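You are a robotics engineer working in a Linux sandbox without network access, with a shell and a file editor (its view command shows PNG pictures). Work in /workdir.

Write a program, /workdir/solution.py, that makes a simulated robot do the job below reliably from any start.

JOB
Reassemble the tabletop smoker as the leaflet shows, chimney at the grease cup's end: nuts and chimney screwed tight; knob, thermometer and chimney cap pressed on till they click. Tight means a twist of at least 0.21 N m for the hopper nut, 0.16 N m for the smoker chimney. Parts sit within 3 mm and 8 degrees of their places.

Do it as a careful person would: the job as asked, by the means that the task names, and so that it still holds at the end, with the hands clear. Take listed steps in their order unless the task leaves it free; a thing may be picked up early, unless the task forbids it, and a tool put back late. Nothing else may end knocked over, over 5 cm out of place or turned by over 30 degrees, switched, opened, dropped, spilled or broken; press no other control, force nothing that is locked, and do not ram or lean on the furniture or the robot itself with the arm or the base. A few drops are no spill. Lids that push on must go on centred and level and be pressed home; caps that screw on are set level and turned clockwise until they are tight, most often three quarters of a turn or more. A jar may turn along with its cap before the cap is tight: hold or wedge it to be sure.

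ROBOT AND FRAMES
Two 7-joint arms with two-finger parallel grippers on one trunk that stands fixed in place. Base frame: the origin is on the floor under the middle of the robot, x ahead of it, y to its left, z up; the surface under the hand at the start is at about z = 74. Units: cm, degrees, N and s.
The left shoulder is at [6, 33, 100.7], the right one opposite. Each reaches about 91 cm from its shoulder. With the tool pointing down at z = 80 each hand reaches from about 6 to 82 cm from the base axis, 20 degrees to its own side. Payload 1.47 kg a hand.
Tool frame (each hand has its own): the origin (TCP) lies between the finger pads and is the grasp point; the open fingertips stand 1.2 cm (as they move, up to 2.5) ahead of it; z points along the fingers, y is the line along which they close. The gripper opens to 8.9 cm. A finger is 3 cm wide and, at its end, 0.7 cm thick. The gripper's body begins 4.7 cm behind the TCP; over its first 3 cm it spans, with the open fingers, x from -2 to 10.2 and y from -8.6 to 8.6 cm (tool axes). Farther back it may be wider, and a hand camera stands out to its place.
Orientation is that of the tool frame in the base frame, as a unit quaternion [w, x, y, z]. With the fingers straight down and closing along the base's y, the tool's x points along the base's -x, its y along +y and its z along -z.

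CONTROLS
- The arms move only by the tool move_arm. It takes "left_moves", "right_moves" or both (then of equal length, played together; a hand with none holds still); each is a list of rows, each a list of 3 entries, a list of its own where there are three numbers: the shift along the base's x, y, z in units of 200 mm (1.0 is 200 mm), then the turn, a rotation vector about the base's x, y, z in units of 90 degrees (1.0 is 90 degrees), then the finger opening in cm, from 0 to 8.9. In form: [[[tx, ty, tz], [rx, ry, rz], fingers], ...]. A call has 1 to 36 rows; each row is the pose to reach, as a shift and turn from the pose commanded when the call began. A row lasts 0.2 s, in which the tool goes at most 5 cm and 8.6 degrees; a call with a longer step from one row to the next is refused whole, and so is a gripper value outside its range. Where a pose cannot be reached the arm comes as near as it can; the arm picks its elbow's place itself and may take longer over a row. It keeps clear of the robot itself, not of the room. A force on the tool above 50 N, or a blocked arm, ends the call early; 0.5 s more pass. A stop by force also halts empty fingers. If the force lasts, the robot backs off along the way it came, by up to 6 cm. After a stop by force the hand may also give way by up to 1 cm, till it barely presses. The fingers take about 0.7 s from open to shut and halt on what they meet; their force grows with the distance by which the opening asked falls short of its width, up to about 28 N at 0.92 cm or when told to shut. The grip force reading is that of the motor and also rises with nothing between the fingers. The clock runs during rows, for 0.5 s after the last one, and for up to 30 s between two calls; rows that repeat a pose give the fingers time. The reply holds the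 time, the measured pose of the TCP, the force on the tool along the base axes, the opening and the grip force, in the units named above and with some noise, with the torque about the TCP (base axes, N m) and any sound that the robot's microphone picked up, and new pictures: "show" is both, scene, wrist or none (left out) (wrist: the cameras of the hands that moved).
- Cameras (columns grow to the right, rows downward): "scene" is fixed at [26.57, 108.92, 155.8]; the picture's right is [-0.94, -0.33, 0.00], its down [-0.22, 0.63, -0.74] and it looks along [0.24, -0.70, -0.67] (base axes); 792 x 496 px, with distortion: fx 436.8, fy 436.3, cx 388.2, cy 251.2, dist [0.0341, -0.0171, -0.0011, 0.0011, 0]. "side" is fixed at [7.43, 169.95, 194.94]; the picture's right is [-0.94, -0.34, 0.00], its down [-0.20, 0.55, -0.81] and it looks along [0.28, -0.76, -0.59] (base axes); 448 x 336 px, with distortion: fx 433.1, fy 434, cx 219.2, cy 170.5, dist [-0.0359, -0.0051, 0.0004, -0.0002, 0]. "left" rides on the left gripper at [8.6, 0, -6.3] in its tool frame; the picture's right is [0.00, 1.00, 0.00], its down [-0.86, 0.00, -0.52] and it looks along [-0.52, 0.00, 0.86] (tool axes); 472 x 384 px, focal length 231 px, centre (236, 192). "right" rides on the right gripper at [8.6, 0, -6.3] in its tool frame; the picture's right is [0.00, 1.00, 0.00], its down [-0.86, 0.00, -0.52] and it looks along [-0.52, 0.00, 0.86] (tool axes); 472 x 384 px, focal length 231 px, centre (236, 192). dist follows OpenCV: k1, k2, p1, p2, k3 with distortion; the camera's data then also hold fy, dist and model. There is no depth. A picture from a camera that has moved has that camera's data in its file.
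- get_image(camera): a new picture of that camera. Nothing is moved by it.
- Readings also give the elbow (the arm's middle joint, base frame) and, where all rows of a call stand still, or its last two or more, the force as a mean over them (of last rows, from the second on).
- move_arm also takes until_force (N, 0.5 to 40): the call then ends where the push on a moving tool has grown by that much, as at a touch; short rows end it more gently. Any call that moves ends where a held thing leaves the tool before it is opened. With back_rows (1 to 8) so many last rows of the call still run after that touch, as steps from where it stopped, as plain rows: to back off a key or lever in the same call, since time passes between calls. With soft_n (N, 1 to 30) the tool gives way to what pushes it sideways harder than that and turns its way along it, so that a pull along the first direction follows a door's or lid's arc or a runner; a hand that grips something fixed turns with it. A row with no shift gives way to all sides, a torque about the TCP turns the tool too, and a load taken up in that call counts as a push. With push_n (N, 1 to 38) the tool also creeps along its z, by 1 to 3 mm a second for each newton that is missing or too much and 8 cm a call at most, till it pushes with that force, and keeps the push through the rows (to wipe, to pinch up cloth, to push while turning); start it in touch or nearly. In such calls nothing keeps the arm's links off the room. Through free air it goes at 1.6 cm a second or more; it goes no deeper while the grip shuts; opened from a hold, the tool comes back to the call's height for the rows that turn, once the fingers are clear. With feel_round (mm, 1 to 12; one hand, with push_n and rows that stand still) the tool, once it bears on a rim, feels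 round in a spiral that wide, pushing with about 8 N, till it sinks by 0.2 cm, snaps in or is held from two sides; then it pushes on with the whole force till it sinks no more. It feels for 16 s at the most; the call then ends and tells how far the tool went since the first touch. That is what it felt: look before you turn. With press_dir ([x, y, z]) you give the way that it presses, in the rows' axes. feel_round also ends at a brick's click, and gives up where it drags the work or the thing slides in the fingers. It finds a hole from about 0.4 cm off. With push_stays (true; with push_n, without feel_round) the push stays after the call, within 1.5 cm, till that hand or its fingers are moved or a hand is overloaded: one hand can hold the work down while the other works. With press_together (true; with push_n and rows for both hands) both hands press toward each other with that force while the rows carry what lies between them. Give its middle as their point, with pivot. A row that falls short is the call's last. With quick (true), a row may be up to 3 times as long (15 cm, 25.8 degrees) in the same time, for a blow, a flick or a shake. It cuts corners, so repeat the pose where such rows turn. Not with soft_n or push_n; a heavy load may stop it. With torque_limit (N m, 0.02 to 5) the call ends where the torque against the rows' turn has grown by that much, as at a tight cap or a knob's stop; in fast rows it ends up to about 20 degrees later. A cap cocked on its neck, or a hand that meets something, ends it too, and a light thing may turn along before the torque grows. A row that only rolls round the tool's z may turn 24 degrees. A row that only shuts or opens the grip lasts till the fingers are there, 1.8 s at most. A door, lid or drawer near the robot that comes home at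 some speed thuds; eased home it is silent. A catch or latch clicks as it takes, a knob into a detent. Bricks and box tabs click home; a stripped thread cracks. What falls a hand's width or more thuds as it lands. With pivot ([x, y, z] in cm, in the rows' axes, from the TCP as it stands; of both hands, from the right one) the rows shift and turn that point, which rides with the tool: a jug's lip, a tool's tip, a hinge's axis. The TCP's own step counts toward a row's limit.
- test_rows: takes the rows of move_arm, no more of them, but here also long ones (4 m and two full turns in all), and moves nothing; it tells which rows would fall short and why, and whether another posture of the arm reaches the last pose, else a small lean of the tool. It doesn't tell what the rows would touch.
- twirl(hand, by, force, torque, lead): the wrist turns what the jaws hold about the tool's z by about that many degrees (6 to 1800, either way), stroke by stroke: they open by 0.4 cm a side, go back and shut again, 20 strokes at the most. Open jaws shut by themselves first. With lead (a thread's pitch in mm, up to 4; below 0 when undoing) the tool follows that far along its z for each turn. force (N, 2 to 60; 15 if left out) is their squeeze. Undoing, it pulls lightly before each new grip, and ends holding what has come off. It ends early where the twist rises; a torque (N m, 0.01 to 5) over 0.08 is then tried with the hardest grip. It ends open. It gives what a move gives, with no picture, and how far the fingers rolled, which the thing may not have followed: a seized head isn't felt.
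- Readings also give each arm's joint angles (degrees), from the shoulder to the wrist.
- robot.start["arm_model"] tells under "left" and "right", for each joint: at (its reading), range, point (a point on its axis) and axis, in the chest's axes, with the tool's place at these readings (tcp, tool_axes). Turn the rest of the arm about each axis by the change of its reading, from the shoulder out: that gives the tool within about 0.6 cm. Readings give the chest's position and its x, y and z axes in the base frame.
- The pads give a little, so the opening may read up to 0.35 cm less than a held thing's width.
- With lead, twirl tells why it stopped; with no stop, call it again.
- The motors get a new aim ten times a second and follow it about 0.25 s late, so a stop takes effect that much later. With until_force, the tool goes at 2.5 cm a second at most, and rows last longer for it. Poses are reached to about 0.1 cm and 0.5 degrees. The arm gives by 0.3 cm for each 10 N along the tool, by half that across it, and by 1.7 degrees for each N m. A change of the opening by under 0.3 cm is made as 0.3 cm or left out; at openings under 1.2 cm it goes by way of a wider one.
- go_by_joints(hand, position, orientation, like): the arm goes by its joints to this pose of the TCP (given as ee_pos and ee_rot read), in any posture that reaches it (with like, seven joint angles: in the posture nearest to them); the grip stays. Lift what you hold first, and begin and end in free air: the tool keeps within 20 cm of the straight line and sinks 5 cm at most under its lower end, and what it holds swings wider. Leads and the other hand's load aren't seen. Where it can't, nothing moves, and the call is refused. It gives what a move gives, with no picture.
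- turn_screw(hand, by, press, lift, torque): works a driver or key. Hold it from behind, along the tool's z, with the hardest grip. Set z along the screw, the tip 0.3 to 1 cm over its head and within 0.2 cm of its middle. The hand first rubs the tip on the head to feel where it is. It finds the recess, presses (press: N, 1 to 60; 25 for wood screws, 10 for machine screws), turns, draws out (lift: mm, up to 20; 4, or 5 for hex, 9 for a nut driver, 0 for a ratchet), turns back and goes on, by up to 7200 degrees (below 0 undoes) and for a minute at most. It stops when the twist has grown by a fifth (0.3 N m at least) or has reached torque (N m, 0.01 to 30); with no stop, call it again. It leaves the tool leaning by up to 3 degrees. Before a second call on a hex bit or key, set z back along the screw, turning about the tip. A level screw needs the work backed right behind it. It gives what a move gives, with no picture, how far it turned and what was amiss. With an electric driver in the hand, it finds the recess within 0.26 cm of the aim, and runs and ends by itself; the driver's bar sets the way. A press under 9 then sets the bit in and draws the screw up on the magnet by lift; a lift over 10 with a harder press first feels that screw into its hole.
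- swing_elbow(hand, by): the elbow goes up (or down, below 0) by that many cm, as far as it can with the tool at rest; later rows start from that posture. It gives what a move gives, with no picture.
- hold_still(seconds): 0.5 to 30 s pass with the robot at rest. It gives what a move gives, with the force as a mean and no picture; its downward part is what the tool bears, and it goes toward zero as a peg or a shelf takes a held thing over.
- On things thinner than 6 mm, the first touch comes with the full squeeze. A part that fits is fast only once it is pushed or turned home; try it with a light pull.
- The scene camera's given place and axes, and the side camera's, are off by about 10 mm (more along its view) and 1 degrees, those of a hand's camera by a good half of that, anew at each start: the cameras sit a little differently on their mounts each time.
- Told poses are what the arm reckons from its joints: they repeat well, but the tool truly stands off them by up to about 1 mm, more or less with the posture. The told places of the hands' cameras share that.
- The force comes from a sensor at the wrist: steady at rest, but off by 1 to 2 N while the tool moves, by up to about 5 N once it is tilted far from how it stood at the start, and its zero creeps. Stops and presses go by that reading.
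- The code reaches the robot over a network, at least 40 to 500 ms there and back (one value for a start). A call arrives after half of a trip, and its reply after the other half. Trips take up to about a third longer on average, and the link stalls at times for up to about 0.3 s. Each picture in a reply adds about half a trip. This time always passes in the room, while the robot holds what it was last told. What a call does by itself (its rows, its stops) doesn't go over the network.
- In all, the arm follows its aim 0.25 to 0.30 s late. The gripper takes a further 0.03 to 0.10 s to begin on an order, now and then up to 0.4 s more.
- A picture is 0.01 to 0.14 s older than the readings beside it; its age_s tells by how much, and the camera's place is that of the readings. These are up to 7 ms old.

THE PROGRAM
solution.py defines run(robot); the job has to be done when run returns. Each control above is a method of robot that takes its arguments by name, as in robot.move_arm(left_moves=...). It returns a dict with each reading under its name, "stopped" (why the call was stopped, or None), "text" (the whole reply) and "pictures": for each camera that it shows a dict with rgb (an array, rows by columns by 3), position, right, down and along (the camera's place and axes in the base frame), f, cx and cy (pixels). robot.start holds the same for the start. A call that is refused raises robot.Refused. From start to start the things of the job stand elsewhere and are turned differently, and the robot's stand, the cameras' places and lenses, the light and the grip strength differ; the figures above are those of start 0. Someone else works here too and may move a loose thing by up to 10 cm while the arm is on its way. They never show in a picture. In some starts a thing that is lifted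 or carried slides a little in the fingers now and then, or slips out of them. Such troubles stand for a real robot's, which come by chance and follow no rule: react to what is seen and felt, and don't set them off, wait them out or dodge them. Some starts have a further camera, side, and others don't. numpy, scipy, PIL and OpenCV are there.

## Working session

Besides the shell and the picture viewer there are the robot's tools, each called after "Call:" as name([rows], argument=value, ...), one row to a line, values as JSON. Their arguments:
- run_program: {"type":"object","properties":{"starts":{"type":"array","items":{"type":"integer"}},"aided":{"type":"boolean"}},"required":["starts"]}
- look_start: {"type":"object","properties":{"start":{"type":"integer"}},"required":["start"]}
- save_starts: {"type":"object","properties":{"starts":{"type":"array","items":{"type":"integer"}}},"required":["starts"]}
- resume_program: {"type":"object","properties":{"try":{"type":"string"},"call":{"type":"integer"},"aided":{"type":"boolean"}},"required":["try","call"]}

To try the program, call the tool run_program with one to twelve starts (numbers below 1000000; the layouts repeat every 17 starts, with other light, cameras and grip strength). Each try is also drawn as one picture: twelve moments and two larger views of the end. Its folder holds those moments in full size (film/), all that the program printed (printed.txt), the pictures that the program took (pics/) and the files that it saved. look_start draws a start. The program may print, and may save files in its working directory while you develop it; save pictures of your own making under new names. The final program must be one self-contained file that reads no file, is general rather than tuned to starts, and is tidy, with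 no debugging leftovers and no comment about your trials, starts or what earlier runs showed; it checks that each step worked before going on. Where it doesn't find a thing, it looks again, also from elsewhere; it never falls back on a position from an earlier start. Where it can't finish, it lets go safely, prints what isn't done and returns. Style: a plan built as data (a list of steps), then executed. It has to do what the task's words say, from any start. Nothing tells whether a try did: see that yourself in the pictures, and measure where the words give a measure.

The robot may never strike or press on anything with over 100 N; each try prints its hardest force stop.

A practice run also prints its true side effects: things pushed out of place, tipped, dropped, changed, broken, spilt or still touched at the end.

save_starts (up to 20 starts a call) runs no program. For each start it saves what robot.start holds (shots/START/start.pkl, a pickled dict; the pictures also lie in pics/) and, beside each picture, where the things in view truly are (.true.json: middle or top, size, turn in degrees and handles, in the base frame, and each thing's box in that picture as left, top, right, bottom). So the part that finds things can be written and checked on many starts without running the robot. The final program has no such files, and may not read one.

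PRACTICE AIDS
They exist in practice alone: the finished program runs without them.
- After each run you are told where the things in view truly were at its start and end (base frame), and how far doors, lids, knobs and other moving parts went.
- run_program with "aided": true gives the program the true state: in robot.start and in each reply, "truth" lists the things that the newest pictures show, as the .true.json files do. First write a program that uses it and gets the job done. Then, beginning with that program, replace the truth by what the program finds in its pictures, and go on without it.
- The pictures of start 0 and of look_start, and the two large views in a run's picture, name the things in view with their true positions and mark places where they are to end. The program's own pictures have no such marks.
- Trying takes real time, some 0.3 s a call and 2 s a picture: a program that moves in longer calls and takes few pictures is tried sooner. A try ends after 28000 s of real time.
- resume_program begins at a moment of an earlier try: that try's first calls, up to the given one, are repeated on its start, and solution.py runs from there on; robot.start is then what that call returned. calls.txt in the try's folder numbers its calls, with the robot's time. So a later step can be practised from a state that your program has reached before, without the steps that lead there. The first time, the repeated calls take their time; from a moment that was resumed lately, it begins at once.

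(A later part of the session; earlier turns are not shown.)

```bash
cd /workdir && cat src/30_arm.py src/40_see.py
```

```text
# ---------------------------------------------------------------- arms

FINGERS_DOWN = np.diag([-1.0, 1.0, -1.0])
CAMERA = frame([8.6, 0, -6.3], np.array([[0, 1, 0], [-0.855, 0, -0.5185], [-0.5185, 0, 0.855]]).T)
CAMERA_PITCH = 31.2
WIDE = 8.9
WRIST_BACK, WRIST_ASIDE = 24.7, 7.6
NEAREST, FARTHEST = 19.0, 64.3


def tool_axes(roll, tilt=0.0):
    """The camera side faces away from the bearing `roll`; with a tilt the fingers point toward that bearing."""
    return turn([0, 0, roll]) @ turn([0, -tilt, 0]) @ FINGERS_DOWN


def roll_of(tools):
    """A tool's orientation is this roll about the vertical, followed by a lean."""
    across, along = tools[..., :3, 0], tools[..., :3, 2]
    return bearing(-across - along * across[..., 2:] / (1.000001 - along[..., 2:]))


def lean_of(tool):
    axis = np.cross(-UP, tool[:3, 2])
    return unit(axis) * np.degrees(np.arctan2(length(axis), -tool[2, 2]))


class Arm:
    """One arm: knows what it reaches and turns lists of poses into rows."""

    def __init__(self, robot, side):
        self.robot, self.side = robot, side
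        self.sign = 1 if side == "left" else -1
        self.shoulder = np.array(robot.start["chest position"]) + robot.start["arm_model"][side]["point"][0]
        self.opening, self.load, self.parked, self.clicked = WIDE, None, False, False
        self.mount, self.wood = np.eye(4), None
        self.read(robot.start)

    def read(self, reply):
        def reading(name):
            return np.array(reply[f"{self.side}_{name}"], float)

        self.reply = reply
        self.pose = frame(reading("ee_pos"), Rotation.from_quat(np.roll(reading("ee_rot"), -1)).as_matrix())
        self.aim = self.pose
        self.gap, self.joints, self.elbow = float(reading("opening")), reading("joint angles"), reading("elbow")
        self.force = reading("mean force" if f"{self.side}_mean force" in reply else "wrist_force")
        self.torque = reading("wrist_torque")
        self.clicked |= "snap" in reply["text"] or "click" in reply["text"]
        near = self.middle_roll(self.pose) + self.sign * self.joints[6]
        self.roll = near + wrap(roll_of(self.pose) - near)

    def middle_roll(self, tools):
        """The roll at which the last joint is in the middle of its range; the elbow swings out across the chest."""
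        azimuth = bearing(tools[..., :3, 3] - self.shoulder)
        return azimuth + 180 + self.sign * 45 * ramp(-self.sign * azimuth, 35, 65)

    def roll_for(self, tool):
        middle = self.middle_roll(tool)
        return middle + wrap(roll_of(tool) - middle)

    def wrist(self, tools):
        return tools[..., :3, 3] - WRIST_BACK * tools[..., :3, 2]

    def spans(self, tools):
        """How far the arm is stretched at these poses, and the level distance of the wrist from the shoulder."""
        along, wrist = tools[..., :3, 2], self.wrist(tools) - self.shoulder
        inward = unit(along * (wrist * along).sum(-1, keepdims=True) - wrist)
        return np.linalg.norm(wrist + WRIST_ASIDE * inward, axis=-1), np.linalg.norm(wrist[..., :2], axis=-1)

    def strain(self, tools):
        """How awkward these poses are for the arm; infinite where they are out of its reach."""
        stretch, near = self.spans(tools)
        twist = np.abs(wrap(roll_of(tools) - self.middle_roll(tools)))
        across = ramp(-self.sign * bearing(tools[..., :3, 3] - self.shoulder), 45, 70)
        cost = 2 * ramp(stretch, 58, FARTHEST) + 2 * ramp(near, 25, NEAREST) + (twist / 120) ** 4 + twist / 400 + 4 * across
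        return np.where((stretch < FARTHEST) & (near > NEAREST) & (twist < 150) & (tools[..., 2, 2] < -0.4), cost, np.inf)

    def within_reach(self, tool):
        """The pose, moved toward or away from the shoulder as far as the arm needs it."""
        outward = heading(bearing(self.wrist(tool) - self.shoulder))
        for _ in range(4):
            stretch, near = self.spans(tool)
            tool = shifted(tool, outward * (max(NEAREST - near, 0) - max(stretch - FARTHEST, 0)))
        return tool

    def between(self, poses, step, angle):
        """Closely spaced (pose, unwrapped roll) pairs from the commanded pose through the given ones."""
        last, last_roll, path = self.aim, self.roll + wrap(roll_of(self.aim) - self.roll), []
        for pose in poses:
            lean0, lean1, change = lean_of(last), lean_of(pose), wrap(roll_of(pose) - last_roll)
            roll = last_roll + change if abs(change) < 25 else self.roll_for(pose)
            swing = np.hypot(length(lean1 - lean0), roll - last_roll)
            count = int(max(1, np.ceil(length(pose[:3, 3] - last[:3, 3]) / step), np.ceil(swing / angle)))
            for t in np.arange(1, count + 1) / count:
                now = last_roll + t * (roll - last_roll)
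                axes = turn(lean0 + t * (lean1 - lean0)) @ tool_axes(now)
                path.append((frame(last[:3, 3] + t * (pose[:3, 3] - last[:3, 3]), axes), now))
            last, last_roll = pose, roll
        return path

    def play(self, rows, **options):
        """One call with a row for each (pose, opening); tells whether the hand got to the last one."""
        moves = [[((pose[:3, 3] - self.aim[:3, 3]) / 20).tolist(), (turn_between(self.aim, pose) / 90).tolist(),
                  float(np.clip(opening, 0, WIDE))] for pose, opening in rows]
        self.parked, self.opening, last = False, moves[-1][2], rows[-1][0]
        self.read(self.robot.move_arm(**{self.side + "_moves": moves}, **options))
        arrived = not self.reply["stopped"] and close_to(self.pose, last, 1.2, 6)
        if arrived and not options.keys() & {"push_n", "show"}:
            self.aim = last
        elif "row's line" in self.reply["text"]:
            self.aim = shifted(last, (self.pose[2, 3] - last[2, 3]) * UP)
        return arrived

    def move(self, poses, opening=None, closing=None, step=4.5, angle=7.5, rest=0, **options):
        """Go through the poses; tells whether the hand got to the last one. `closing` sets the fingers there."""
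        path = self.between(poses, step, angle)
        rows = [(*place, self.opening if opening is None else opening) for place in path + path[-1:] * rest]
        if closing is not None:
            rows.append((*path[-1], closing))
        while rows:
            count = max(1, sum(np.cumprod([abs(roll - self.roll) < 175 for _, roll, _ in rows[:36]])))
            now, rows = rows[:count], rows[count:]
            if not self.play([(pose, fingers) for pose, _, fingers in now], **options):
                return False
        return True

    def stay(self, rows, opening=None, **options):
        return self.move([self.aim], opening, rest=rows - 1, **options)

    def rise(self, height, **options):
        return self.move([shifted(self.aim, height * UP)], **options)

    def raise_elbow(self):
        """Bring an elbow that has swung aside back over the line from the shoulder to the wrist."""
        if abs((self.elbow - self.shoulder) @ heading(bearing(self.wrist(self.pose) - self.shoulder) + 90)) > 9:
            self.read(self.robot.swing_elbow(hand=self.side, by=25))

    def straighten(self):
        """Take the plainest posture for the present pose."""
        like = self.joints * [0, 1, 0, 1, 0, 1, 1]
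        like[0] = -self.sign * bearing(self.wrist(self.pose) - self.shoulder)
        with contextlib.suppress(self.robot.Refused):
            self.read(self.robot.go_by_joints(hand=self.side, position=self.reply[self.side + "_ee_pos"],
                                              orientation=self.reply[self.side + "_ee_rot"], like=like.tolist()))


# ---------------------------------------------------------------- pictures

def colour_classes(tones):
    """How much each pixel looks like each colour; tones are log RGB relative to the table's wood."""
    light = (tones[..., 0] + tones[..., 1] + tones[..., 2]) / 3
    warm = (tones[..., 0] - tones[..., 2]) / 0.36
    reddish = tones[..., 0] - tones[..., 1] - 0.11 * warm
    wood = ramp(np.abs(warm), 0.45, 0.2) * ramp(np.abs(reddish), 0.1, 0.05) * ramp(light, -0.85, -0.55)
    red, blue = ramp(reddish, 0.06, 0.16), ramp(warm, -1.6, -2.2)
    grey = ramp(warm, -0.2, -0.5) * (1 - blue) * (1 - red)
    dark = np.maximum(ramp(light, -0.25, -0.6) * (1 - red) * (1 - blue), grey * ramp(light, 0.1, -0.25))
    return np.stack([np.maximum(wood, blue), grey * ramp(light, -1.2, -0.7), dark, red,
                     ramp(warm, 0.4, 0.9) * (1 - red), blue, grey * ramp(light, -0.1, 0.15)], -1)


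def sample(image, pixels, kind=cv2.INTER_LINEAR):
    """The image's values at an array of pixel positions."""
    flat = np.clip(pixels.reshape(len(pixels), -1, 2), -9, 999).astype(np.float32)
    values = cv2.remap(image, flat, None, kind, borderMode=cv2.BORDER_REPLICATE)
    return values.reshape(pixels.shape[:-1] + image.shape[2:])


class View:
    """A wrist camera's picture, with the camera's place."""

    def __init__(self, arm):
        picture = arm.reply["pictures"][arm.side]
        axes = Rotation.from_matrix(np.array([picture[k] for k in ("right", "down", "along")]).T).as_matrix()
        self.arm, self.tool, self.gap, self.rgb = arm, arm.pose, arm.gap, picture["rgb"]
        self.told = frame(picture["position"], axes)
        self.focal, self.centre = picture["f"], np.array([picture["cx"], picture["cy"]]) - 0.5
        self.update()

    def update(self):
        """Apply the arm's present idea of the camera's mount."""
        self.pose = self.told @ self.arm.mount
        self.eye, self.back = self.pose[:3, 3], inverse(self.pose)
        self.clear = np.zeros(self.rgb.shape[:2], np.uint8)
        self.clear[3:-3, 3:-3] = 1
        for _, rings in hand(self.gap, 0.12):
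            corners = self.pixels(carry(self.tool, rings.reshape(-1, 3)))
            cv2.fillConvexPoly(self.clear, cv2.convexHull(np.clip(corners, -3000, 3000).astype(np.int32)), 0)

    def pixels(self, points):
        local = carry(self.back, points)
        return local[..., :2] / np.maximum(local[..., 2:], 0.5) * self.focal + self.centre

    def shows(self, points, blockers=()):
        """Which points are in the picture, behind neither the fingers nor one of the (solid, pose) blockers."""
        seen = sample(self.clear, self.pixels(points), cv2.INTER_NEAREST) > 0
        rays = unit(points - self.eye)
        for solid, pose in blockers if seen.any() else ():
            middle = carry(pose, solid.middle) - self.eye
            near = seen & (middle @ middle - (rays @ middle) ** 2 < solid.bound ** 2)
            if near.any():
                back = inverse(pose)
                seen[near] = ~solid.hides(carry(back, self.eye), carry(back, points[near]))
        return seen

    def tones(self):
        return cv2.LUT(self.rgb, np.log(np.arange(256.0) + 4).astype(np.float32)) - self.arm.wood

    def flat(self, image, corner, cell, size):
        """The image drawn onto a level grid with rows along x and columns along y."""
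        lens = np.array([[self.focal, 0, self.centre[0]], [0, self.focal, self.centre[1]], [0, 0, 1]])
        grid = np.array([[0, cell, corner[0]], [cell, 0, corner[1]], [0, 0, corner[2]], [0, 0, 1]])
        flags = cv2.INTER_LINEAR | cv2.WARP_INVERSE_MAP
        return cv2.warpPerspective(image, lens @ self.back[:3] @ grid, size[::-1], flags=flags)


def wood_tone(views):
    """Log RGB of the table's wood as one camera sees it."""
    tones = np.concatenate([np.log(cv2.blur(view.rgb, (3, 3))[view.clear > 0][::11] + 4.0) for view in views])
    hues, middle = tones[:, [0, 2]] - tones[:, 1:2], np.array([0.11, -0.25])
    for width in (0.12, 0.08, 0.05):
        wooden = (np.linalg.norm(hues - middle, axis=1) < width) & (tones[:, 1] > np.percentile(tones[:, 1], 35))
        middle = np.median(hues[wooden], 0)
    return (np.median(tones[wooden, 1]) + np.array([middle[0], 0, middle[1]])).astype(np.float32)


def mount_from_features(views):
    """The camera's offset on its mount that makes the rays to matched features meet."""
    finder, rays, marks, pairs = cv2.SIFT_create(contrastThreshold=0.015), [], [], []
    for view in views:
        grey = (255 * (cv2.cvtColor(view.rgb, cv2.COLOR_RGB2GRAY) / 255) ** 0.7).astype(np.uint8)
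        spots, found = finder.detectAndCompute(grey, cv2.erode(view.clear, np.ones((15, 15))))
        spots = (np.array([spot.pt for spot in spots]).reshape(-1, 2) - 0.25 - view.centre) / view.focal
        rays.append(np.c_[spots, np.ones(len(spots))])
        marks.append(np.sqrt(found / found.sum(1, keepdims=True)) if len(spots) > 2 else None)
    for i, j in itertools.combinations([k for k, found in enumerate(marks) if found is not None], 2):
        distance = np.sqrt(np.maximum(2 - 2 * marks[i] @ marks[j].T, 0))
        best, ranked = distance.argmin(1), np.sort(distance, 1)
        good = (ranked[:, 0] < 0.75 * ranked[:, 1]) & (distance.argmin(0)[best] == np.arange(len(best)))
        pairs += [(i, j, rays[i][k], rays[j][best[k]]) for k in np.flatnonzero(good)]
    first, second, rays_a, rays_b = map(np.array, zip(*pairs))
    told = np.array([view.told for view in views])

    def meeting(change):
        poses = told @ nudged(np.eye(4), change)
        a, b, base = poses[first, :3, :3], poses[second, :3, :3], poses[second, :3, 3] - poses[first, :3, 3]
        ray_a, ray_b = np.einsum("nij,nj->ni", a, rays_a), np.einsum("nij,nj->ni", b, rays_b)
        line_a = np.einsum("nji,nj->ni", a, np.cross(base, ray_b))
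        line_b = np.einsum("nji,nj->ni", b, np.cross(base, ray_a))
        miss = (rays_a * line_a).sum(1) / np.linalg.norm(np.c_[line_a[:, :2], line_b[:, :2]], axis=1)
        normal = np.cross(ray_a, ray_b)
        depth = (np.cross(base, ray_b) * normal).sum(1) / (normal * normal).sum(1)
        return miss * views[0].focal, poses[first, 2, 3] + depth * ray_a[:, 2], depth

    change = np.zeros(6)
    miss, height, depth = meeting(change)
    sound = (np.abs(miss) < 16) & (depth > 5) & (np.abs(height - TABLE - 12) < 18)
    for scale in (4, 2, 1, 0.5):
        change = least_squares(lambda c: np.r_[meeting(c)[0][sound], 0.7 * c], change, loss="cauchy", f_scale=scale).x
    return nudged(np.eye(4), change)


# ---------------------------------------------------------------- fitting a solid to edges

def outline_in(view, solid, pose, blockers):
    """The points of a solid's outline that a picture shows, and the outline's direction there."""
    if view.shows(carry(pose, solid.probes)).any():
        spacing = length(carry(pose, solid.middle) - view.eye) / 130 * max(1, solid.radius / 5) ** 0.7
        points, along = solid.outline_points(carry(inverse(pose), view.eye), spacing)
        if len(points):
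            seen = view.shows(carry(pose, points), blockers)
            return carry(pose, points[seen]), along[seen] @ pose[:3, :3].T
    return np.zeros((0, 3)), np.zeros((0, 3))


def pad_edges(view):
    """Points on the edges of the finger pads that stand out against the table, and the edges' direction."""
    corner = np.array([-1.5, view.gap / 2 + 0.025, fingertip(view.gap) - 0.05])
    along = np.repeat([[1, 0, 0], [0, 0, -1]], 12, 0)
    points = corner + along * np.tile(np.linspace(0.4, 2.6, 12), 2)[:, None]
    return carry(view.tool, np.r_[points, points * [1, -1, 1]]), np.r_[along, along] @ view.tool[:3, :3].T


def edge_profiles(view, points, along, origin, reach):
    """For points on an outline: the contrast across it in half pixels, and the pixels per shift and turn."""
    steps = np.arange(-reach - 1, reach + 1.01, 0.5)
    if not len(points):
        return np.zeros((0, len(steps) - 2)), np.zeros((0, 6))
    pixels = view.pixels(points)
    tangent = unit(view.pixels(points + 0.05 * along) - pixels)
    normal = tangent[:, ::-1] * [-1, 1]
    strips = pixels[:, None, None] + steps[:, None, None] * normal[:, None, None]
    strips = strips + np.array([[-1], [0], [1]]) * tangent[:, None, None]
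    profile = (sample(view.rgb, strips, cv2.INTER_CUBIC) / np.float32(255)).mean(2) ** 0.8
    profile += 1.5 * (profile - profile.mean(2, keepdims=True))
    rates = np.stack([((view.pixels(points + 0.01 * axis) - pixels) * normal).sum(1) / 0.01 for axis in np.eye(3)], 1)
    return (np.linalg.norm(profile[:, 2:] - profile[:, :-2], axis=2),
            np.c_[rates, np.radians(np.cross(points - origin, rates))])


def solid_profiles(views, solid, pose, reach, blockers):
    each = [edge_profiles(view, *outline_in(view, solid, pose, blockers), pose[:3, 3], reach) for view in views]
    return tuple(map(np.concatenate, zip(*each)))


def nearest_edges(contrast, rates):
    """For each profile: the pixels to the likeliest edge and its weight; the rates pass through."""
    before, middle, after = contrast[:, :-2], contrast[:, 1:-1], contrast[:, 2:]
    reach = (middle.shape[1] + 1) / 4
    steps = np.arange(middle.shape[1]) / 2 - reach + 0.5
    appeal = np.sqrt(middle) * (middle >= after) * (middle > before) * np.exp(-0.5 * (steps / (0.6 * reach)) ** 2)
    best = np.arange(len(rates)), appeal.argmax(1)
    before, middle, after = before[best], middle[best], after[best]
    misses = steps[best[1]] + 0.25 * (before - after) / np.minimum(before - 2 * middle + after, -1e-6)
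    weights = (appeal[best] > 0) * middle ** 2 / (middle ** 2 + 0.05 ** 2)
    return misses * (weights > 0), weights, rates


def lock_on(solid, pose, views, freedom, blockers, reach):
    """Of many trial steps, in units of the expected spread, the one that puts the outline on the most contrast."""
    contrast, rates = solid_profiles(views, solid, pose, reach, blockers)
    best = np.zeros(freedom.shape[1])
    if len(rates) < 10:
        return best
    contrast, rates = thinned(350, contrast / (contrast + 0.1), (2 * rates @ freedom).astype(np.float32))
    contrast[:, [0, -1]] = contrast.mean()
    starts = np.arange(len(rates)) * contrast.shape[1]
    dice = np.random.default_rng(0).standard_normal((1500, len(best))).astype(np.float32)

    def worth(trials):
        places = np.clip(trials.astype(np.float32) @ rates.T + (2 * reach + 1.5), 0, contrast.shape[1] - 1)
        return contrast.ravel()[places.astype(np.int32) + starts].mean(1) - 0.003 * (trials ** 2).sum(1)

    trials = dice
    for width in (0.3, 0.1):
        leaders = trials[np.argsort(worth(trials))[-8:]]
        trials = np.r_[leaders, (leaders + width * dice[:400].reshape(50, 8, -1)).reshape(400, -1)]
    return trials[worth(trials).argmax()].astype(float)


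def robust_step(rates, misses, weights, reach, so_far):
    """Least squares that discounts stray edges; the unknowns are in units of their expected spread."""
    step = np.zeros(rates.shape[1])
    for _ in range(5):
        trust = weights / (1 + ((misses - rates @ step) / (0.3 * reach)) ** 2) / reach ** 2
        step = np.linalg.solve(rates.T @ (rates * trust[:, None]) + np.eye(len(step)), rates.T @ (trust * misses) - so_far)
    return step


def spread(shift=(0, 0, 0), turns=(0, 0, 0), axes=np.eye(3), lever=(0, 0, 0)):
    """The expected shifts and turns of a pose, as columns; the lever leads from the turns' pivot to its origin."""
    sizes, modes = np.r_[shift, turns], np.kron(np.eye(2), axes)
    modes[:3, 3:] = np.radians(np.cross(axes.T, lever)).T
    return (modes * sizes)[:, sizes > 0]


def fit(solid, pose, views, freedom, blockers=(), search=14):
    """The pose that lays the solid's outline on the pictures' edges, and the share of the outline that has an edge."""
    so_far = lock_on(solid, pose, views, freedom, blockers, search) if search else np.zeros(freedom.shape[1])
    pose = nudged(pose, freedom @ so_far)
    for reach in (3, 2, 1.5):
        misses, weights, rates = nearest_edges(*solid_profiles(views, solid, pose, reach, blockers))
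        step = robust_step(rates @ freedom, misses, weights, reach, so_far)
        pose, so_far = nudged(pose, freedom @ step), so_far + step
    left = misses - rates @ freedom @ step
    return pose, float((weights * np.exp(-0.5 * (left / 0.6) ** 2)).sum() / (len(left) + 8))


# ---------------------------------------------------------------- searching the table

class Chart:
    """Several pictures merged into plans of the table at any height: colours and the direction of edges."""

    def __init__(self, views, low, high, cell):
        self.low, self.cell, self.layers, self.views = np.array(low, float), cell, {}, views
        self.size = tuple(int(n) for n in np.ceil((np.array(high) - low) / cell))
        self.free = np.ones(self.size, bool)

    def layer(self, height):
        if height not in self.layers:
            total, weight = np.zeros(self.size + (9,), np.float32), np.full(self.size, 0.05, np.float32)
            for view in self.views:
                above = view.eye[2] - height
                centre = (view.eye[:2] - self.low) / self.cell
                low = np.clip(centre - 1.3 * above / self.cell, 0, self.size).astype(int)
                high = np.clip(centre + 1.3 * above / self.cell, 0, self.size).astype(int)
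                if min(high - low) < 3:
                    continue
                grid = [*(self.low + low * self.cell), height], self.cell, tuple((high - low).tolist())
                tones = view.flat(cv2.GaussianBlur(view.tones(), (0, 0), 0.4 * self.cell * view.focal / above), *grid)
                x, y = (np.arange(low[k], high[k], dtype=np.float32) - np.float32(centre[k]) for k in (0, 1))
                steep = 1 / (1 + (x[:, None] ** 2 + y ** 2) * np.float32(self.cell / above) ** 2) ** 3
                steep *= cv2.erode(view.flat(view.clear, *grid), np.ones((3, 3)))
                dx, dy = (cv2.Sobel(tones, cv2.CV_32F, k, 1 - k, scale=0.25) for k in (0, 1))
                xx, yy, xy = (np.einsum("ijk,ijk->ij", a, b) for a, b in ((dx, dx), (dy, dy), (dx, dy)))
                edges = np.stack([xx - yy, 2 * xy], -1) / (xx + yy + 0.06)[..., None]
                part = slice(low[0], high[0]), slice(low[1], high[1])
                total[part] += steep[..., None] * np.concatenate([colour_classes(tones), edges], -1)
                weight[part] += steep
            total /= weight[..., None]
            total[~self.free] = 0.6 * np.eye(9)[WOOD]
            self.layers[height] = (total * 127).astype(np.int8).transpose(2, 0, 1).copy()
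        return self.layers[height]

    def tally(self, points, channels, factors):
        """For each cell the weighted sum of the layers at these points, taken from that cell."""
        total = np.zeros(self.size, np.float32)
        rows, columns = self.size
        for (x, y, z), channel, factor in zip(points, channels, factors):
            i, j = int(round(x / self.cell)), int(round(y / self.cell))
            if abs(i) < rows and abs(j) < columns:
                layer = self.layer(TABLE + round((z - TABLE) / (2.5 * self.cell)) * 2.5 * self.cell)[channel]
                total[max(-i, 0):rows - i, max(-j, 0):columns - j] += (
                    np.float32(factor / 127) * layer[max(i, 0):rows + i, max(j, 0):columns + j])
        return total

    def places(self):
        return self.low + self.cell * np.stack(np.indices(self.size), -1)

    def inside(self, polygon):
        """Which cells lie in a polygon."""
        corners = np.round((np.asarray(polygon)[:, :2] - self.low) / self.cell)[:, ::-1].astype(np.int32)
        return cv2.fillPoly(np.zeros(self.size, np.uint8), [corners], 1) > 0

    def candidates(self, solid, rest, period, where):
        """The likeliest (score, pose) pairs, in the given cells, of a solid that rests in the given way."""
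        (edges, along), (skin, colours), ground = plan_marks(solid, rest)
        extent = np.linalg.norm(edges[:, :2], axis=1).max()
        best, yaws = np.full(self.size, -9, np.float32), np.zeros(self.size)
        for yaw in np.arange(0, period, np.degrees(1.6 * self.cell / extent)) if period else [0]:
            pose = at(0, 0, TABLE, yaw)
            twice = np.radians(2 * yaw) + 2 * np.arctan2(along[:, 1], along[:, 0])
            score = self.tally(carry(pose, np.r_[edges, edges]), np.repeat([7, 8], len(edges)),
                               -np.r_[np.cos(twice), np.sin(twice)] / len(edges))
            score += 0.25
            score *= 0.1 + self.tally(carry(pose, skin), colours, np.full(len(skin), 1 / len(skin)))
            score *= 0.4 + self.tally(carry(pose, ground), [WOOD] * len(ground), np.full(len(ground), 1 / len(ground)))
            yaws[score > best], best = yaw, np.maximum(best, score)
        apart = np.ones((5 + 2 * int(min(extent, 5) / 3 / self.cell),) * 2)
        peaks = np.argwhere(where & (best == cv2.dilate(best * where, apart)))
        peaks = peaks[np.argsort(-best[tuple(peaks.T)])[:7]]
        return [(float(best[i, j]), at(*(self.low + self.cell * np.array([i, j])), TABLE, yaws[i, j]) @ rest) for i, j in peaks]


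def score_of(guess):
    return guess[0]


def thinned(count, *arrays):
    keep = np.unique((np.arange(count) * 0.618034 % 1 * len(arrays[0])).astype(int))
    return [array[keep] for array in arrays]


def footprint(solid, pose):
    return cv2.convexHull(carry(pose, solid.vertices)[:, :2].astype(np.float32))[:, 0]


def plan_marks(solid, rest):
    """What a solid at rest shows from above: points on its edges, on its skin and on the table around it."""
    eye = carry(inverse(rest), 400 * UP)
    edges, along = solid.outline_points(eye, solid.radius / 25)
    skin, colours = solid.surface_points(300)
    seen = ~solid.hides(eye, skin, 0.02)
    rim = footprint(solid, rest) @ np.eye(2, 3)
    ground = np.concatenate([np.linspace(a, b, 1 + int(length(b - a) / 0.4), False) for a, b in zip(rim, np.roll(rim, 1, 0))])
    low, seen = edges[:, 2] < 14, seen & (skin[:, 2] < 14)
    return (thinned(70, carry(rest, edges[low]), along[low] @ rest[:3, :3].T), thinned(24, carry(rest, skin[seen]), colours[seen]),
            thinned(20, ground + unit(ground - ground.mean(0)) * (0.8 + solid.radius / 15))[0])


def colour_match(solid, pose, views, blockers=()):
    """How well the pictures show the solid's colours at this pose."""
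    skin, colours = solid.surface_points(120)
    matches = [np.zeros(3)]
    for view in views:
        seen = view.shows(carry(pose, skin), blockers) & ~solid.hides(carry(inverse(pose), view.eye), skin, 0.02)
        if seen.any():
            tones = np.log(sample(view.rgb, view.pixels(carry(pose, skin[seen]))) + 4.0) - view.arm.wood
            classes = colour_classes(tones)
            classes[:, STEEL] = np.maximum(classes[:, STEEL], 0.5 * classes[:, [WOOD, DARK]].max(1))
            matches.append(classes[np.arange(len(tones)), colours[seen]])
    return float(np.concatenate(matches).mean())


def best_views(views, solid, pose, count, blockers=()):
    """The pictures that show most of a solid, from near by and from above."""
    points = carry(pose, solid.probes)
    worth = [view.shows(points, blockers).mean() * (view.eye[2] - pose[2, 3]) / length(view.eye - pose[:3, 3]) ** 2
             for view in views]
    return [views[k] for k in np.argsort(worth)[::-1][:count] if worth[k] > 0.4 * max(worth)]


def camera_rates(view, pose, rates):
    """From the pixels per shift and turn of a solid: those per shift and turn of the camera, in its own axes."""
    turning = rates[:, 3:] + np.radians(np.cross(pose[:3, 3] - view.eye, rates[:, :3]))
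    return -np.c_[rates[:, :3] @ view.pose[:3, :3], turning @ view.pose[:3, :3]]
```

```bash
cd /workdir && cat src/50_scene.py
```

```text
# ---------------------------------------------------------------- what lies where

WORKSPACE = (10, -85), (125, 95)
SEARCH_ORDER = (["smoker", "hood"],
                ["pan", "grate", "grate", "hopper", "cover", "guard", "baffle", "cradle", "stand"],
                ["leaflet"],
                ["nut", "nut", "motor", "fan", "knob", "cup", "pot", "plate", "cap", "thermometer", "chimney"],
                ["auger"])
FIXTURES = ("leaflet", "cradle", "stand")
Guess = namedtuple("Guess", "score pose kind askew")


class Thing:
    def __init__(self, kind, pose):
        self.kind, self.solid, self.pose = kind, SOLIDS[kind], pose
        self.lost = self.fallen = self.askew = self.seated = self.slid = False
        self.shunned, self.bound_for = [], None
        # While it is held: the arm, the kind of pinch, the tool's pose in the plain frame, the thing's own pose in
        # that frame, and how it appeared in the tool's frame when it was gripped.
        self.holder = self.pinch = self.grip = self.spin = self.seen = None

    @property
    def hold(self):
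        """The held thing's pose in the tool's frame."""
        return inverse(self.grip) @ self.spin

    @property
    def middle(self):
        return carry(self.pose, self.solid.middle)

    @property
    def plain_pose(self):
        """The pose without the spin about a round thing's axis, which makes no difference to a grip."""
        if self.kind == "auger":
            side = unit(np.cross(UP, self.pose[:3, 0]))
            return frame(self.pose[:3, 3], np.array([self.pose[:3, 0], side, np.cross(self.pose[:3, 0], side)]).T)
        if self.kind in ROUND:
            axis = self.pose[:3, 2]
            side = unit(np.cross(UP, axis) if 15 < tilt_of(self.pose) < 165 else np.cross(axis, [1, 0, 0]))
            return frame(self.pose[:3, 3], np.array([np.cross(side, axis), side, axis]).T)
        return self.pose

    def covers(self, point):
        return cv2.pointPolygonTest(footprint(self.solid, self.pose), tuple(map(float, point[:2])), False) > 0


def resting_freedom(kind, pose, scale=1.0, askew=False):
    """How a thing at rest may differ from a pose; the auger may lean on its cradle and slip along its thread."""
    solid = SOLIDS[kind]
    shift, lever = scale * min(0.2 + solid.radius / 25, 0.7), pose[:3, 3] - carry(pose, solid.middle)
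    angle = min(np.degrees(shift / solid.radius), 6)
    if kind == "auger":
        return np.c_[spread([shift] * 3, (0, 5 * scale, 3 * scale), turn([0, 0, yaw_of(pose)])),
                     np.kron([1, 200], pose[:3, 0]) * shift]
    if askew:
        return spread([shift] * 3, [1.3 * angle] * 3, lever=lever)
    return spread((shift, shift, 0), (0, 0, angle), lever=lever)


def between_ends(pose, views, blockers):
    """The auger's pose, screwed along its thread to where the pictures show the ends of its shaft."""
    shifts, window = np.arange(-3, 3, 0.02), np.r_[np.linspace(0.2, 1, 30), np.linspace(-1, -0.2, 30)]
    steps = np.zeros(len(shifts))
    for view, k in itertools.product(views, SIGNS):
        end, axis = carry(pose, [4.93 * k, 0, 0]), pose[:3, 0]
        sight = end - view.eye
        points = end - 0.3 * np.sign(k * axis @ sight) * unit(sight - axis * (axis @ sight)) + shifts[:, None] * axis
        steel = colour_classes(sample(view.tones(), view.pixels(points)))[:, STEEL]
        seen = np.convolve(view.shows(points, blockers), np.ones(len(window)), "same") == len(window)
        steps += k * seen * np.convolve(steel, window[::-1], "same")
    return nudged(pose, np.kron([1, 200], pose[:3, 0]) * shifts[(steps - 0.5 * np.abs(shifts)).argmax()])


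def pin_match(pose, views, blockers):
    """How well the pictures show the chimney's pin, which tells its ends apart."""
    pin, matches = np.linspace(7, 8.3, 8)[:, None] * UP, [np.zeros(2)]
    for view in views:
        hidden = SOLIDS["chimney"].hides(carry(inverse(pose), view.eye), pin, 0.7)
        steel = colour_classes(sample(view.tones(), view.pixels(carry(pose, pin))))[:, STEEL]
        matches.append(steel[view.shows(carry(pose, pin), blockers) & ~hidden])
    return np.concatenate(matches).mean()


def square_fan(pose, before):
    """A fan on its face looks the same in four ways; gives the one that is nearest to how it was before."""
    turns = [frame(2.78 * UP, turn([0, a, 0]) @ turn([0, 0, b])) @ at(z=-2.78) for a in range(0, 360, 90) for b in (0, 180)]
    corners = SOLIDS["fan"].vertices
    return min((pose @ way for way in turns), key=lambda way: length((carry(way, corners) - carry(before, corners))[corners[:, 2] < 1, :2]))


class Relief:
    """The heights of things on a grid, as they are and widened by three margins."""
    CELL = 0.25
    EXACT, CLOSE, NEAR, FAR = range(4)

    def __init__(self, placed):
        self.size = (np.subtract(*WORKSPACE[::-1]) / self.CELL).astype(int)
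        heights = np.full(self.size.prod(), TABLE, np.float32)
        for solid, pose in placed:
            points = carry(pose, solid.dust)
            points = points[np.argsort(points[:, 2])]
            cells = self.cells(points)
            heights[cells] = np.maximum(heights[cells], points[:, 2])
        discs = [cv2.getStructuringElement(cv2.MORPH_ELLIPSE, (n, n)) for n in (1, 5, 11, 23)]
        self.maps = [cv2.dilate(heights.reshape(self.size), disc).ravel() for disc in discs]

    def cells(self, points):
        i, j = (np.clip((points[..., k] - WORKSPACE[0][k]) / self.CELL, 0, self.size[k] - 1).astype(np.int32) for k in (0, 1))
        return i * self.size[1] + j

    def depths(self, tools, body):
        """For each margin and each pose, how deep the body's points lie under the heights."""
        result = [np.zeros((4, 0))]
        for k in range(0, len(tools), 200):
            some = tools[k:k + 200].astype(np.float32)
            points = body @ some[:, :3, :3].transpose(0, 2, 1) + some[:, None, :3, 3]
            cells = self.cells(points)
            result.append([(heights[cells] - points[..., 2]).max(1) for heights in self.maps])
        return np.concatenate(result, 1)

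    def forearm_depth(self, arm, tools):
        share = np.linspace(0, 0.6, 14)[:, None]
        points = arm.wrist(tools)[:, None] * (1 - share) + arm.shoulder * share
        return (self.maps[self.FAR][self.cells(points)] + 6.5 - points[..., 2]).max(1)


def merit(guess):
    """A guess's score, less what its freedom to tilt or an unusual posture may have gained it by chance."""
    return guess.score - 0.08 * guess.askew - 0.03 * (guess.kind not in ("auger", "chimney") and tilt_of(guess.pose) > 30)


def chart_cell(kind):
    radius = SOLIDS[kind].radius
    return 0.3 if radius < 5.5 else 0.5 if radius < 12 else 0.9


class Scene:
    def __init__(self):
        self.things, self.table, self.level = [], None, TABLE

    def all(self, kind):
        return [thing for thing in self.things if thing.kind == kind]

    def standing(self, *but):
        return [thing for thing in self.things if thing not in but and not thing.holder and not thing.lost]

    def blockers(self, *but):
        return [(thing.solid, thing.pose) for thing in self.standing(*but)]

    def find_table(self, views):
        chart = Chart(views, *WORKSPACE, 0.5)
        wood = (chart.layer(TABLE)[WOOD] - chart.layer(TABLE)[BLUE] > 90).astype(np.uint8)
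        wood = cv2.morphologyEx(wood, cv2.MORPH_OPEN, np.ones((5, 5)))
        _, labels, sizes, _ = cv2.connectedComponentsWithStats(wood)
        cells = np.argwhere((sizes[:, cv2.CC_STAT_AREA] > 150)[labels] & (wood > 0))
        self.table = cv2.boxPoints(cv2.minAreaRect((chart.low + chart.cell * cells).astype(np.float32)))

    def judge(self, kind, pose, views, but=None, askew=False):
        """Fit a thing near a pose, and tell how convincing that is."""
        solid, blockers = SOLIDS[kind], self.blockers(but)
        views = best_views(views, solid, pose, 3, blockers)
        if not views:
            return Guess(0.0, pose, kind, askew)
        for _ in range(2 if askew or kind in ("auger", "leaflet") else 1):
            pose, edges = fit(solid, pose, views, resting_freedom(kind, pose, 1, askew), blockers)
        score = edges * (0.3 + 0.7 * colour_match(solid, pose, views, blockers))
        if kind == "chimney" and tilt_of(pose) > 60:
            score *= 0.7 + 0.45 * pin_match(pose, views, blockers)
        return Guess(score, pose, kind, askew)

    def polish(self, guess, views, but=None):
        """Start the fit again from poses round about, for as long as that makes it better."""
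        for _ in range(4 if guess.score < 0.6 else 0):
            steps = resting_freedom(guess.kind, guess.pose, 1, guess.askew).T
            best = max((self.judge(guess.kind, nudged(guess.pose, k * step), views, but, guess.askew)
                        for step in steps for k in (3, -3)), key=score_of)
            if best.score < guess.score + 0.02:
                break
            guess = best
        return guess

    def search(self, kinds, views, low, high, but=None, fallen=False):
        """Look for things of these kinds where no other thing is; gives the best explanation, thing by thing."""
        charts, guesses = {}, []
        for kind in sorted(set(kinds)):
            solid, cell = SOLIDS[kind], chart_cell(kind)
            if cell not in charts:
                charts[cell] = chart = Chart(views, low, high, cell)
                chart.free = cv2.dilate(chart.inside(self.table).astype(np.uint8), np.ones((3, 3))) > 0
                for thing in self.standing(but):
                    if thing.kind != "cradle":
                        chart.free &= ~chart.inside(footprint(thing.solid, thing.pose))
            for rest, period in RESTS[kind] + FALLEN.get(kind, []) * fallen:
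                found = charts[cell].candidates(solid, rest, period, charts[cell].free)
                poses = [pose for score, pose in found if score > 0.4 * found[0][0]]
                if kind in ALIKE and (fallen or period == 360):
                    poses += [pose @ ALIKE[kind] for pose in poses]
                guesses += [self.judge(kind, pose, views, but) for pose in poses]
        wanted, result = list(kinds), []
        taken = [thing for thing in self.standing(but) if thing.kind not in ("cradle", "stand")]
        for guess in sorted(guesses, key=merit, reverse=True):
            thing = Thing(guess.kind, guess.pose)
            if guess.kind in wanted and guess.score > 0.15 and not any(t.covers(thing.middle) or thing.covers(t.middle) for t in taken):
                wanted.remove(guess.kind)
                taken.append(thing)
                result.append(self.polish(guess, views, but))
        return result

    def search_on_top(self, thing, views, low, high):
        """Look for a thing that has come to lie on or against other things."""
        chart, relief = Chart(views, low, high, chart_cell(thing.kind)), Relief(self.blockers(thing))
        support = relief.maps[Relief.CLOSE if thing.solid.radius < 3.5 else Relief.NEAR][relief.cells(chart.places())] - TABLE
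        steps, counts = np.unique(np.round(support / 0.7), return_counts=True)
        found = []
        for step in steps[np.argsort(-counts)[:9]]:
            where = (np.round(support / 0.7) == step) & chart.inside(self.table)
            for rest, period in RESTS[thing.kind] + FALLEN.get(thing.kind, []) if where.any() else ():
                found += chart.candidates(thing.solid, at(z=np.median(support[where])) @ rest, period, where)[:2]
        poses = [pose for _, pose in sorted(found, key=score_of)[-14:]]
        poses += [pose @ ALIKE[thing.kind] for pose in poses if thing.kind in ALIKE]
        guesses = [self.judge(thing.kind, pose, views, thing, True) for pose in poses]
        twins = [other.middle for other in self.standing(thing) if other.kind == thing.kind]
        guesses = [guess for guess in guesses if all(length(carry(guess.pose, thing.solid.middle) - twin) > 1.2 for twin in twins)]
        return [self.polish(guess, views, thing) for guess in sorted(guesses, key=merit)[-2:]]

    def in_seat(self, thing, views):
        """How convincingly the pictures show a part in the seat that it was bound for."""
        guess = self.judge(thing.kind, thing.bound_for, views, thing)
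        found, wanted = (Thing(thing.kind, pose).plain_pose for pose in (guess.pose, thing.bound_for))
        LOG.note("CHECK", thing.kind, "%.2f" % guess.score, (found[:3, 3] - wanted[:3, 3]).round(2), turn_between(wanted, found).round(1))
        return guess._replace(score=guess.score * close_to(found, wanted, 0.4 if thing.kind != "auger" else 1.0, 6))

    def find_again(self, thing, views, low, high, least):
        """Look for a thing within these bounds; tells whether it was seen with at least this merit."""
        found = self.search([thing.kind], views, low, high, thing, True)
        in_seat = thing.bound_for is not None and self.in_seat(thing, views)
        if in_seat:
            found.append(in_seat._replace(score=in_seat.score * 1.15))
        if max(map(merit, found), default=0) < 0.55:
            found += self.search_on_top(thing, views, low, high)
            if in_seat:
                found.append(self.polish(self.judge(thing.kind, thing.bound_for, views, thing, True), views, thing))
        LOG.note("FIND", thing.kind, [(round(g.score, 2), g.pose[:3, 3].round(1), round(tilt_of(g.pose)), g.askew) for g in found])
        best = max(found, key=merit, default=None)
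        if not best or merit(best) < least:
            return False
        thing.seated = bool(in_seat) and best.pose is in_seat.pose
        thing.pose = square_fan(best.pose, thing.pose) if thing.kind == "fan" and tilt_of(best.pose) > 45 else best.pose
        thing.askew, thing.lost, thing.fallen = best.askew, False, True
        return True

    def review(self, views, point, radius):
        """Look for the loose parts round a point that are no longer seen in their places."""
        for thing in self.standing():
            loose = not thing.seated and thing.kind not in FIXTURES + ("smoker",)
            if loose and length(thing.middle - point) < radius + thing.solid.radius:
                if self.judge(thing.kind, thing.pose, views, thing, thing.askew).score < 0.25:
                    reach = 8 + thing.solid.radius
                    self.find_again(thing, views, thing.middle[:2] - reach, thing.middle[:2] + reach, 0.45)

    def refine(self, thing, views):
        """Fit a thing anew in pictures from close by; tells whether it is there."""
        kind, blockers = thing.kind, self.blockers(thing)
        guess = self.polish(self.judge(kind, thing.pose, views, thing, thing.askew), views, thing)
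        others = []
        if thing.solid.radius < 5.5 and not thing.askew:
            others = self.search([kind], views, thing.middle[:2] - 9, thing.middle[:2] + 9, thing, thing.fallen and guess.score < 0.4)
        if kind in ALIKE and (thing.fallen or tilt_of(thing.pose) > 60):
            others.append(self.judge(kind, guess.pose @ ALIKE[kind], views, thing, thing.askew))
        LOG.note("OTHERS", [(round(g.score, 2), round(tilt_of(g.pose))) for g in others])
        guess = max([guess] + [other._replace(score=other.score - 0.06) for other in others], key=score_of)
        freedom = np.c_[resting_freedom(kind, guess.pose, 0.5, thing.askew), spread((0, 0, 0.04))]
        pose, _ = fit(thing.solid, guess.pose, views, freedom, blockers, 0)
        if kind == "auger" and not thing.askew:
            pose = between_ends(pose, views, blockers)
        LOG.note("REFINE", kind, "score %.2f" % guess.score, "moved", (pose[:3, 3] - thing.pose[:3, 3]).round(2), "at", carry(pose, thing.solid.middle).round(2), "tilt %.0f" % tilt_of(pose))
        if guess.score > 0.3:
            thing.pose = square_fan(pose, thing.pose) if kind == "fan" and tilt_of(pose) > 45 else pose
        return guess.score > 0.3

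    def survey(self, views):
        """Find all things afresh; tells whether the smoker and every part were seen well."""
        self.find_table(views)
        self.things, doubts = [], 0
        for kinds in SEARCH_ORDER:
            found = self.search(kinds, views, self.table.min(0) - 6, self.table.max(0) + 6)
            LOG.note("FOUND", [(g.kind, round(g.score, 2)) for g in found])
            self.things += [Thing(guess.kind, guess.pose) for guess in found]
            doubts += sum(kind not in FIXTURES for kind in kinds)
            doubts -= sum(guess.kind not in FIXTURES and guess.score > 0.29 for guess in found)
        return not doubts

    def blind_spot(self, views, low, high, tried):
        """The place on the table, within the bounds, that the pictures show worst."""
        chart, relief = Chart([], low, high, 3.0), Relief(self.blockers())
        places = chart.places().reshape(-1, 2)
        points = np.c_[places, relief.maps[Relief.EXACT][relief.cells(places)] + 0.5]
        shown = np.zeros(len(points))
        for view in views:
            shown += view.shows(points, self.blockers()) * unit(view.eye - points)[:, 2] ** 4
        for point in tried:
            shown += ramp(np.linalg.norm(points - point, axis=1), 12, 4)
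        need = np.exp(-2 * shown).reshape(chart.size) * chart.inside(self.table) * (points[:, 2] < TABLE + 22).reshape(chart.size)
        return points[cv2.GaussianBlur(need, (0, 0), 1.7, borderType=cv2.BORDER_CONSTANT).argmax()]

    def adjust(self, views, arms):
        """Refine the cameras' mounts and the poses of all things together."""
        things = [thing for thing in self.things if thing.kind not in FIXTURES + ("auger",)]
        so_far = np.zeros(13 + 3 * len(things))
        for reach in (4, 3, 2, 1.5, 1.2):
            rows = []
            for view, (k, thing) in itertools.product(views, enumerate(things + [None])):
                if thing:
                    pose, found = thing.pose, solid_profiles([view], thing.solid, thing.pose, reach, self.blockers(thing))
                else:
                    pose, found = view.tool, edge_profiles(view, *pad_edges(view), view.tool[:3, 3], reach)
                misses, weights, rates = nearest_edges(*found)
                whole, first = np.zeros((len(misses), len(so_far)), np.float32), 6 * arms.index(view.arm)
                whole[:, first:first + 6] = camera_rates(view, pose, rates)
                if thing:
                    whole[:, [13 + 3 * k, 14 + 3 * k, 12, 15 + 3 * k]] = rates[:, [0, 1, 2, 5]]
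                rows.append((whole, misses, weights))
            step = robust_step(*map(np.concatenate, zip(*rows)), reach, so_far)
            so_far += step
            for k, arm in enumerate(arms):
                arm.mount = arm.mount @ nudged(np.eye(4), step[6 * k:6 * k + 6])
            for thing, (x, y, yaw) in zip(things, step[13:].reshape(-1, 3)):
                thing.pose = nudged(thing.pose, np.array([x, y, step[12], 0, 0, yaw]))
            self.level += step[12]
            for view in views:
                view.update()
```

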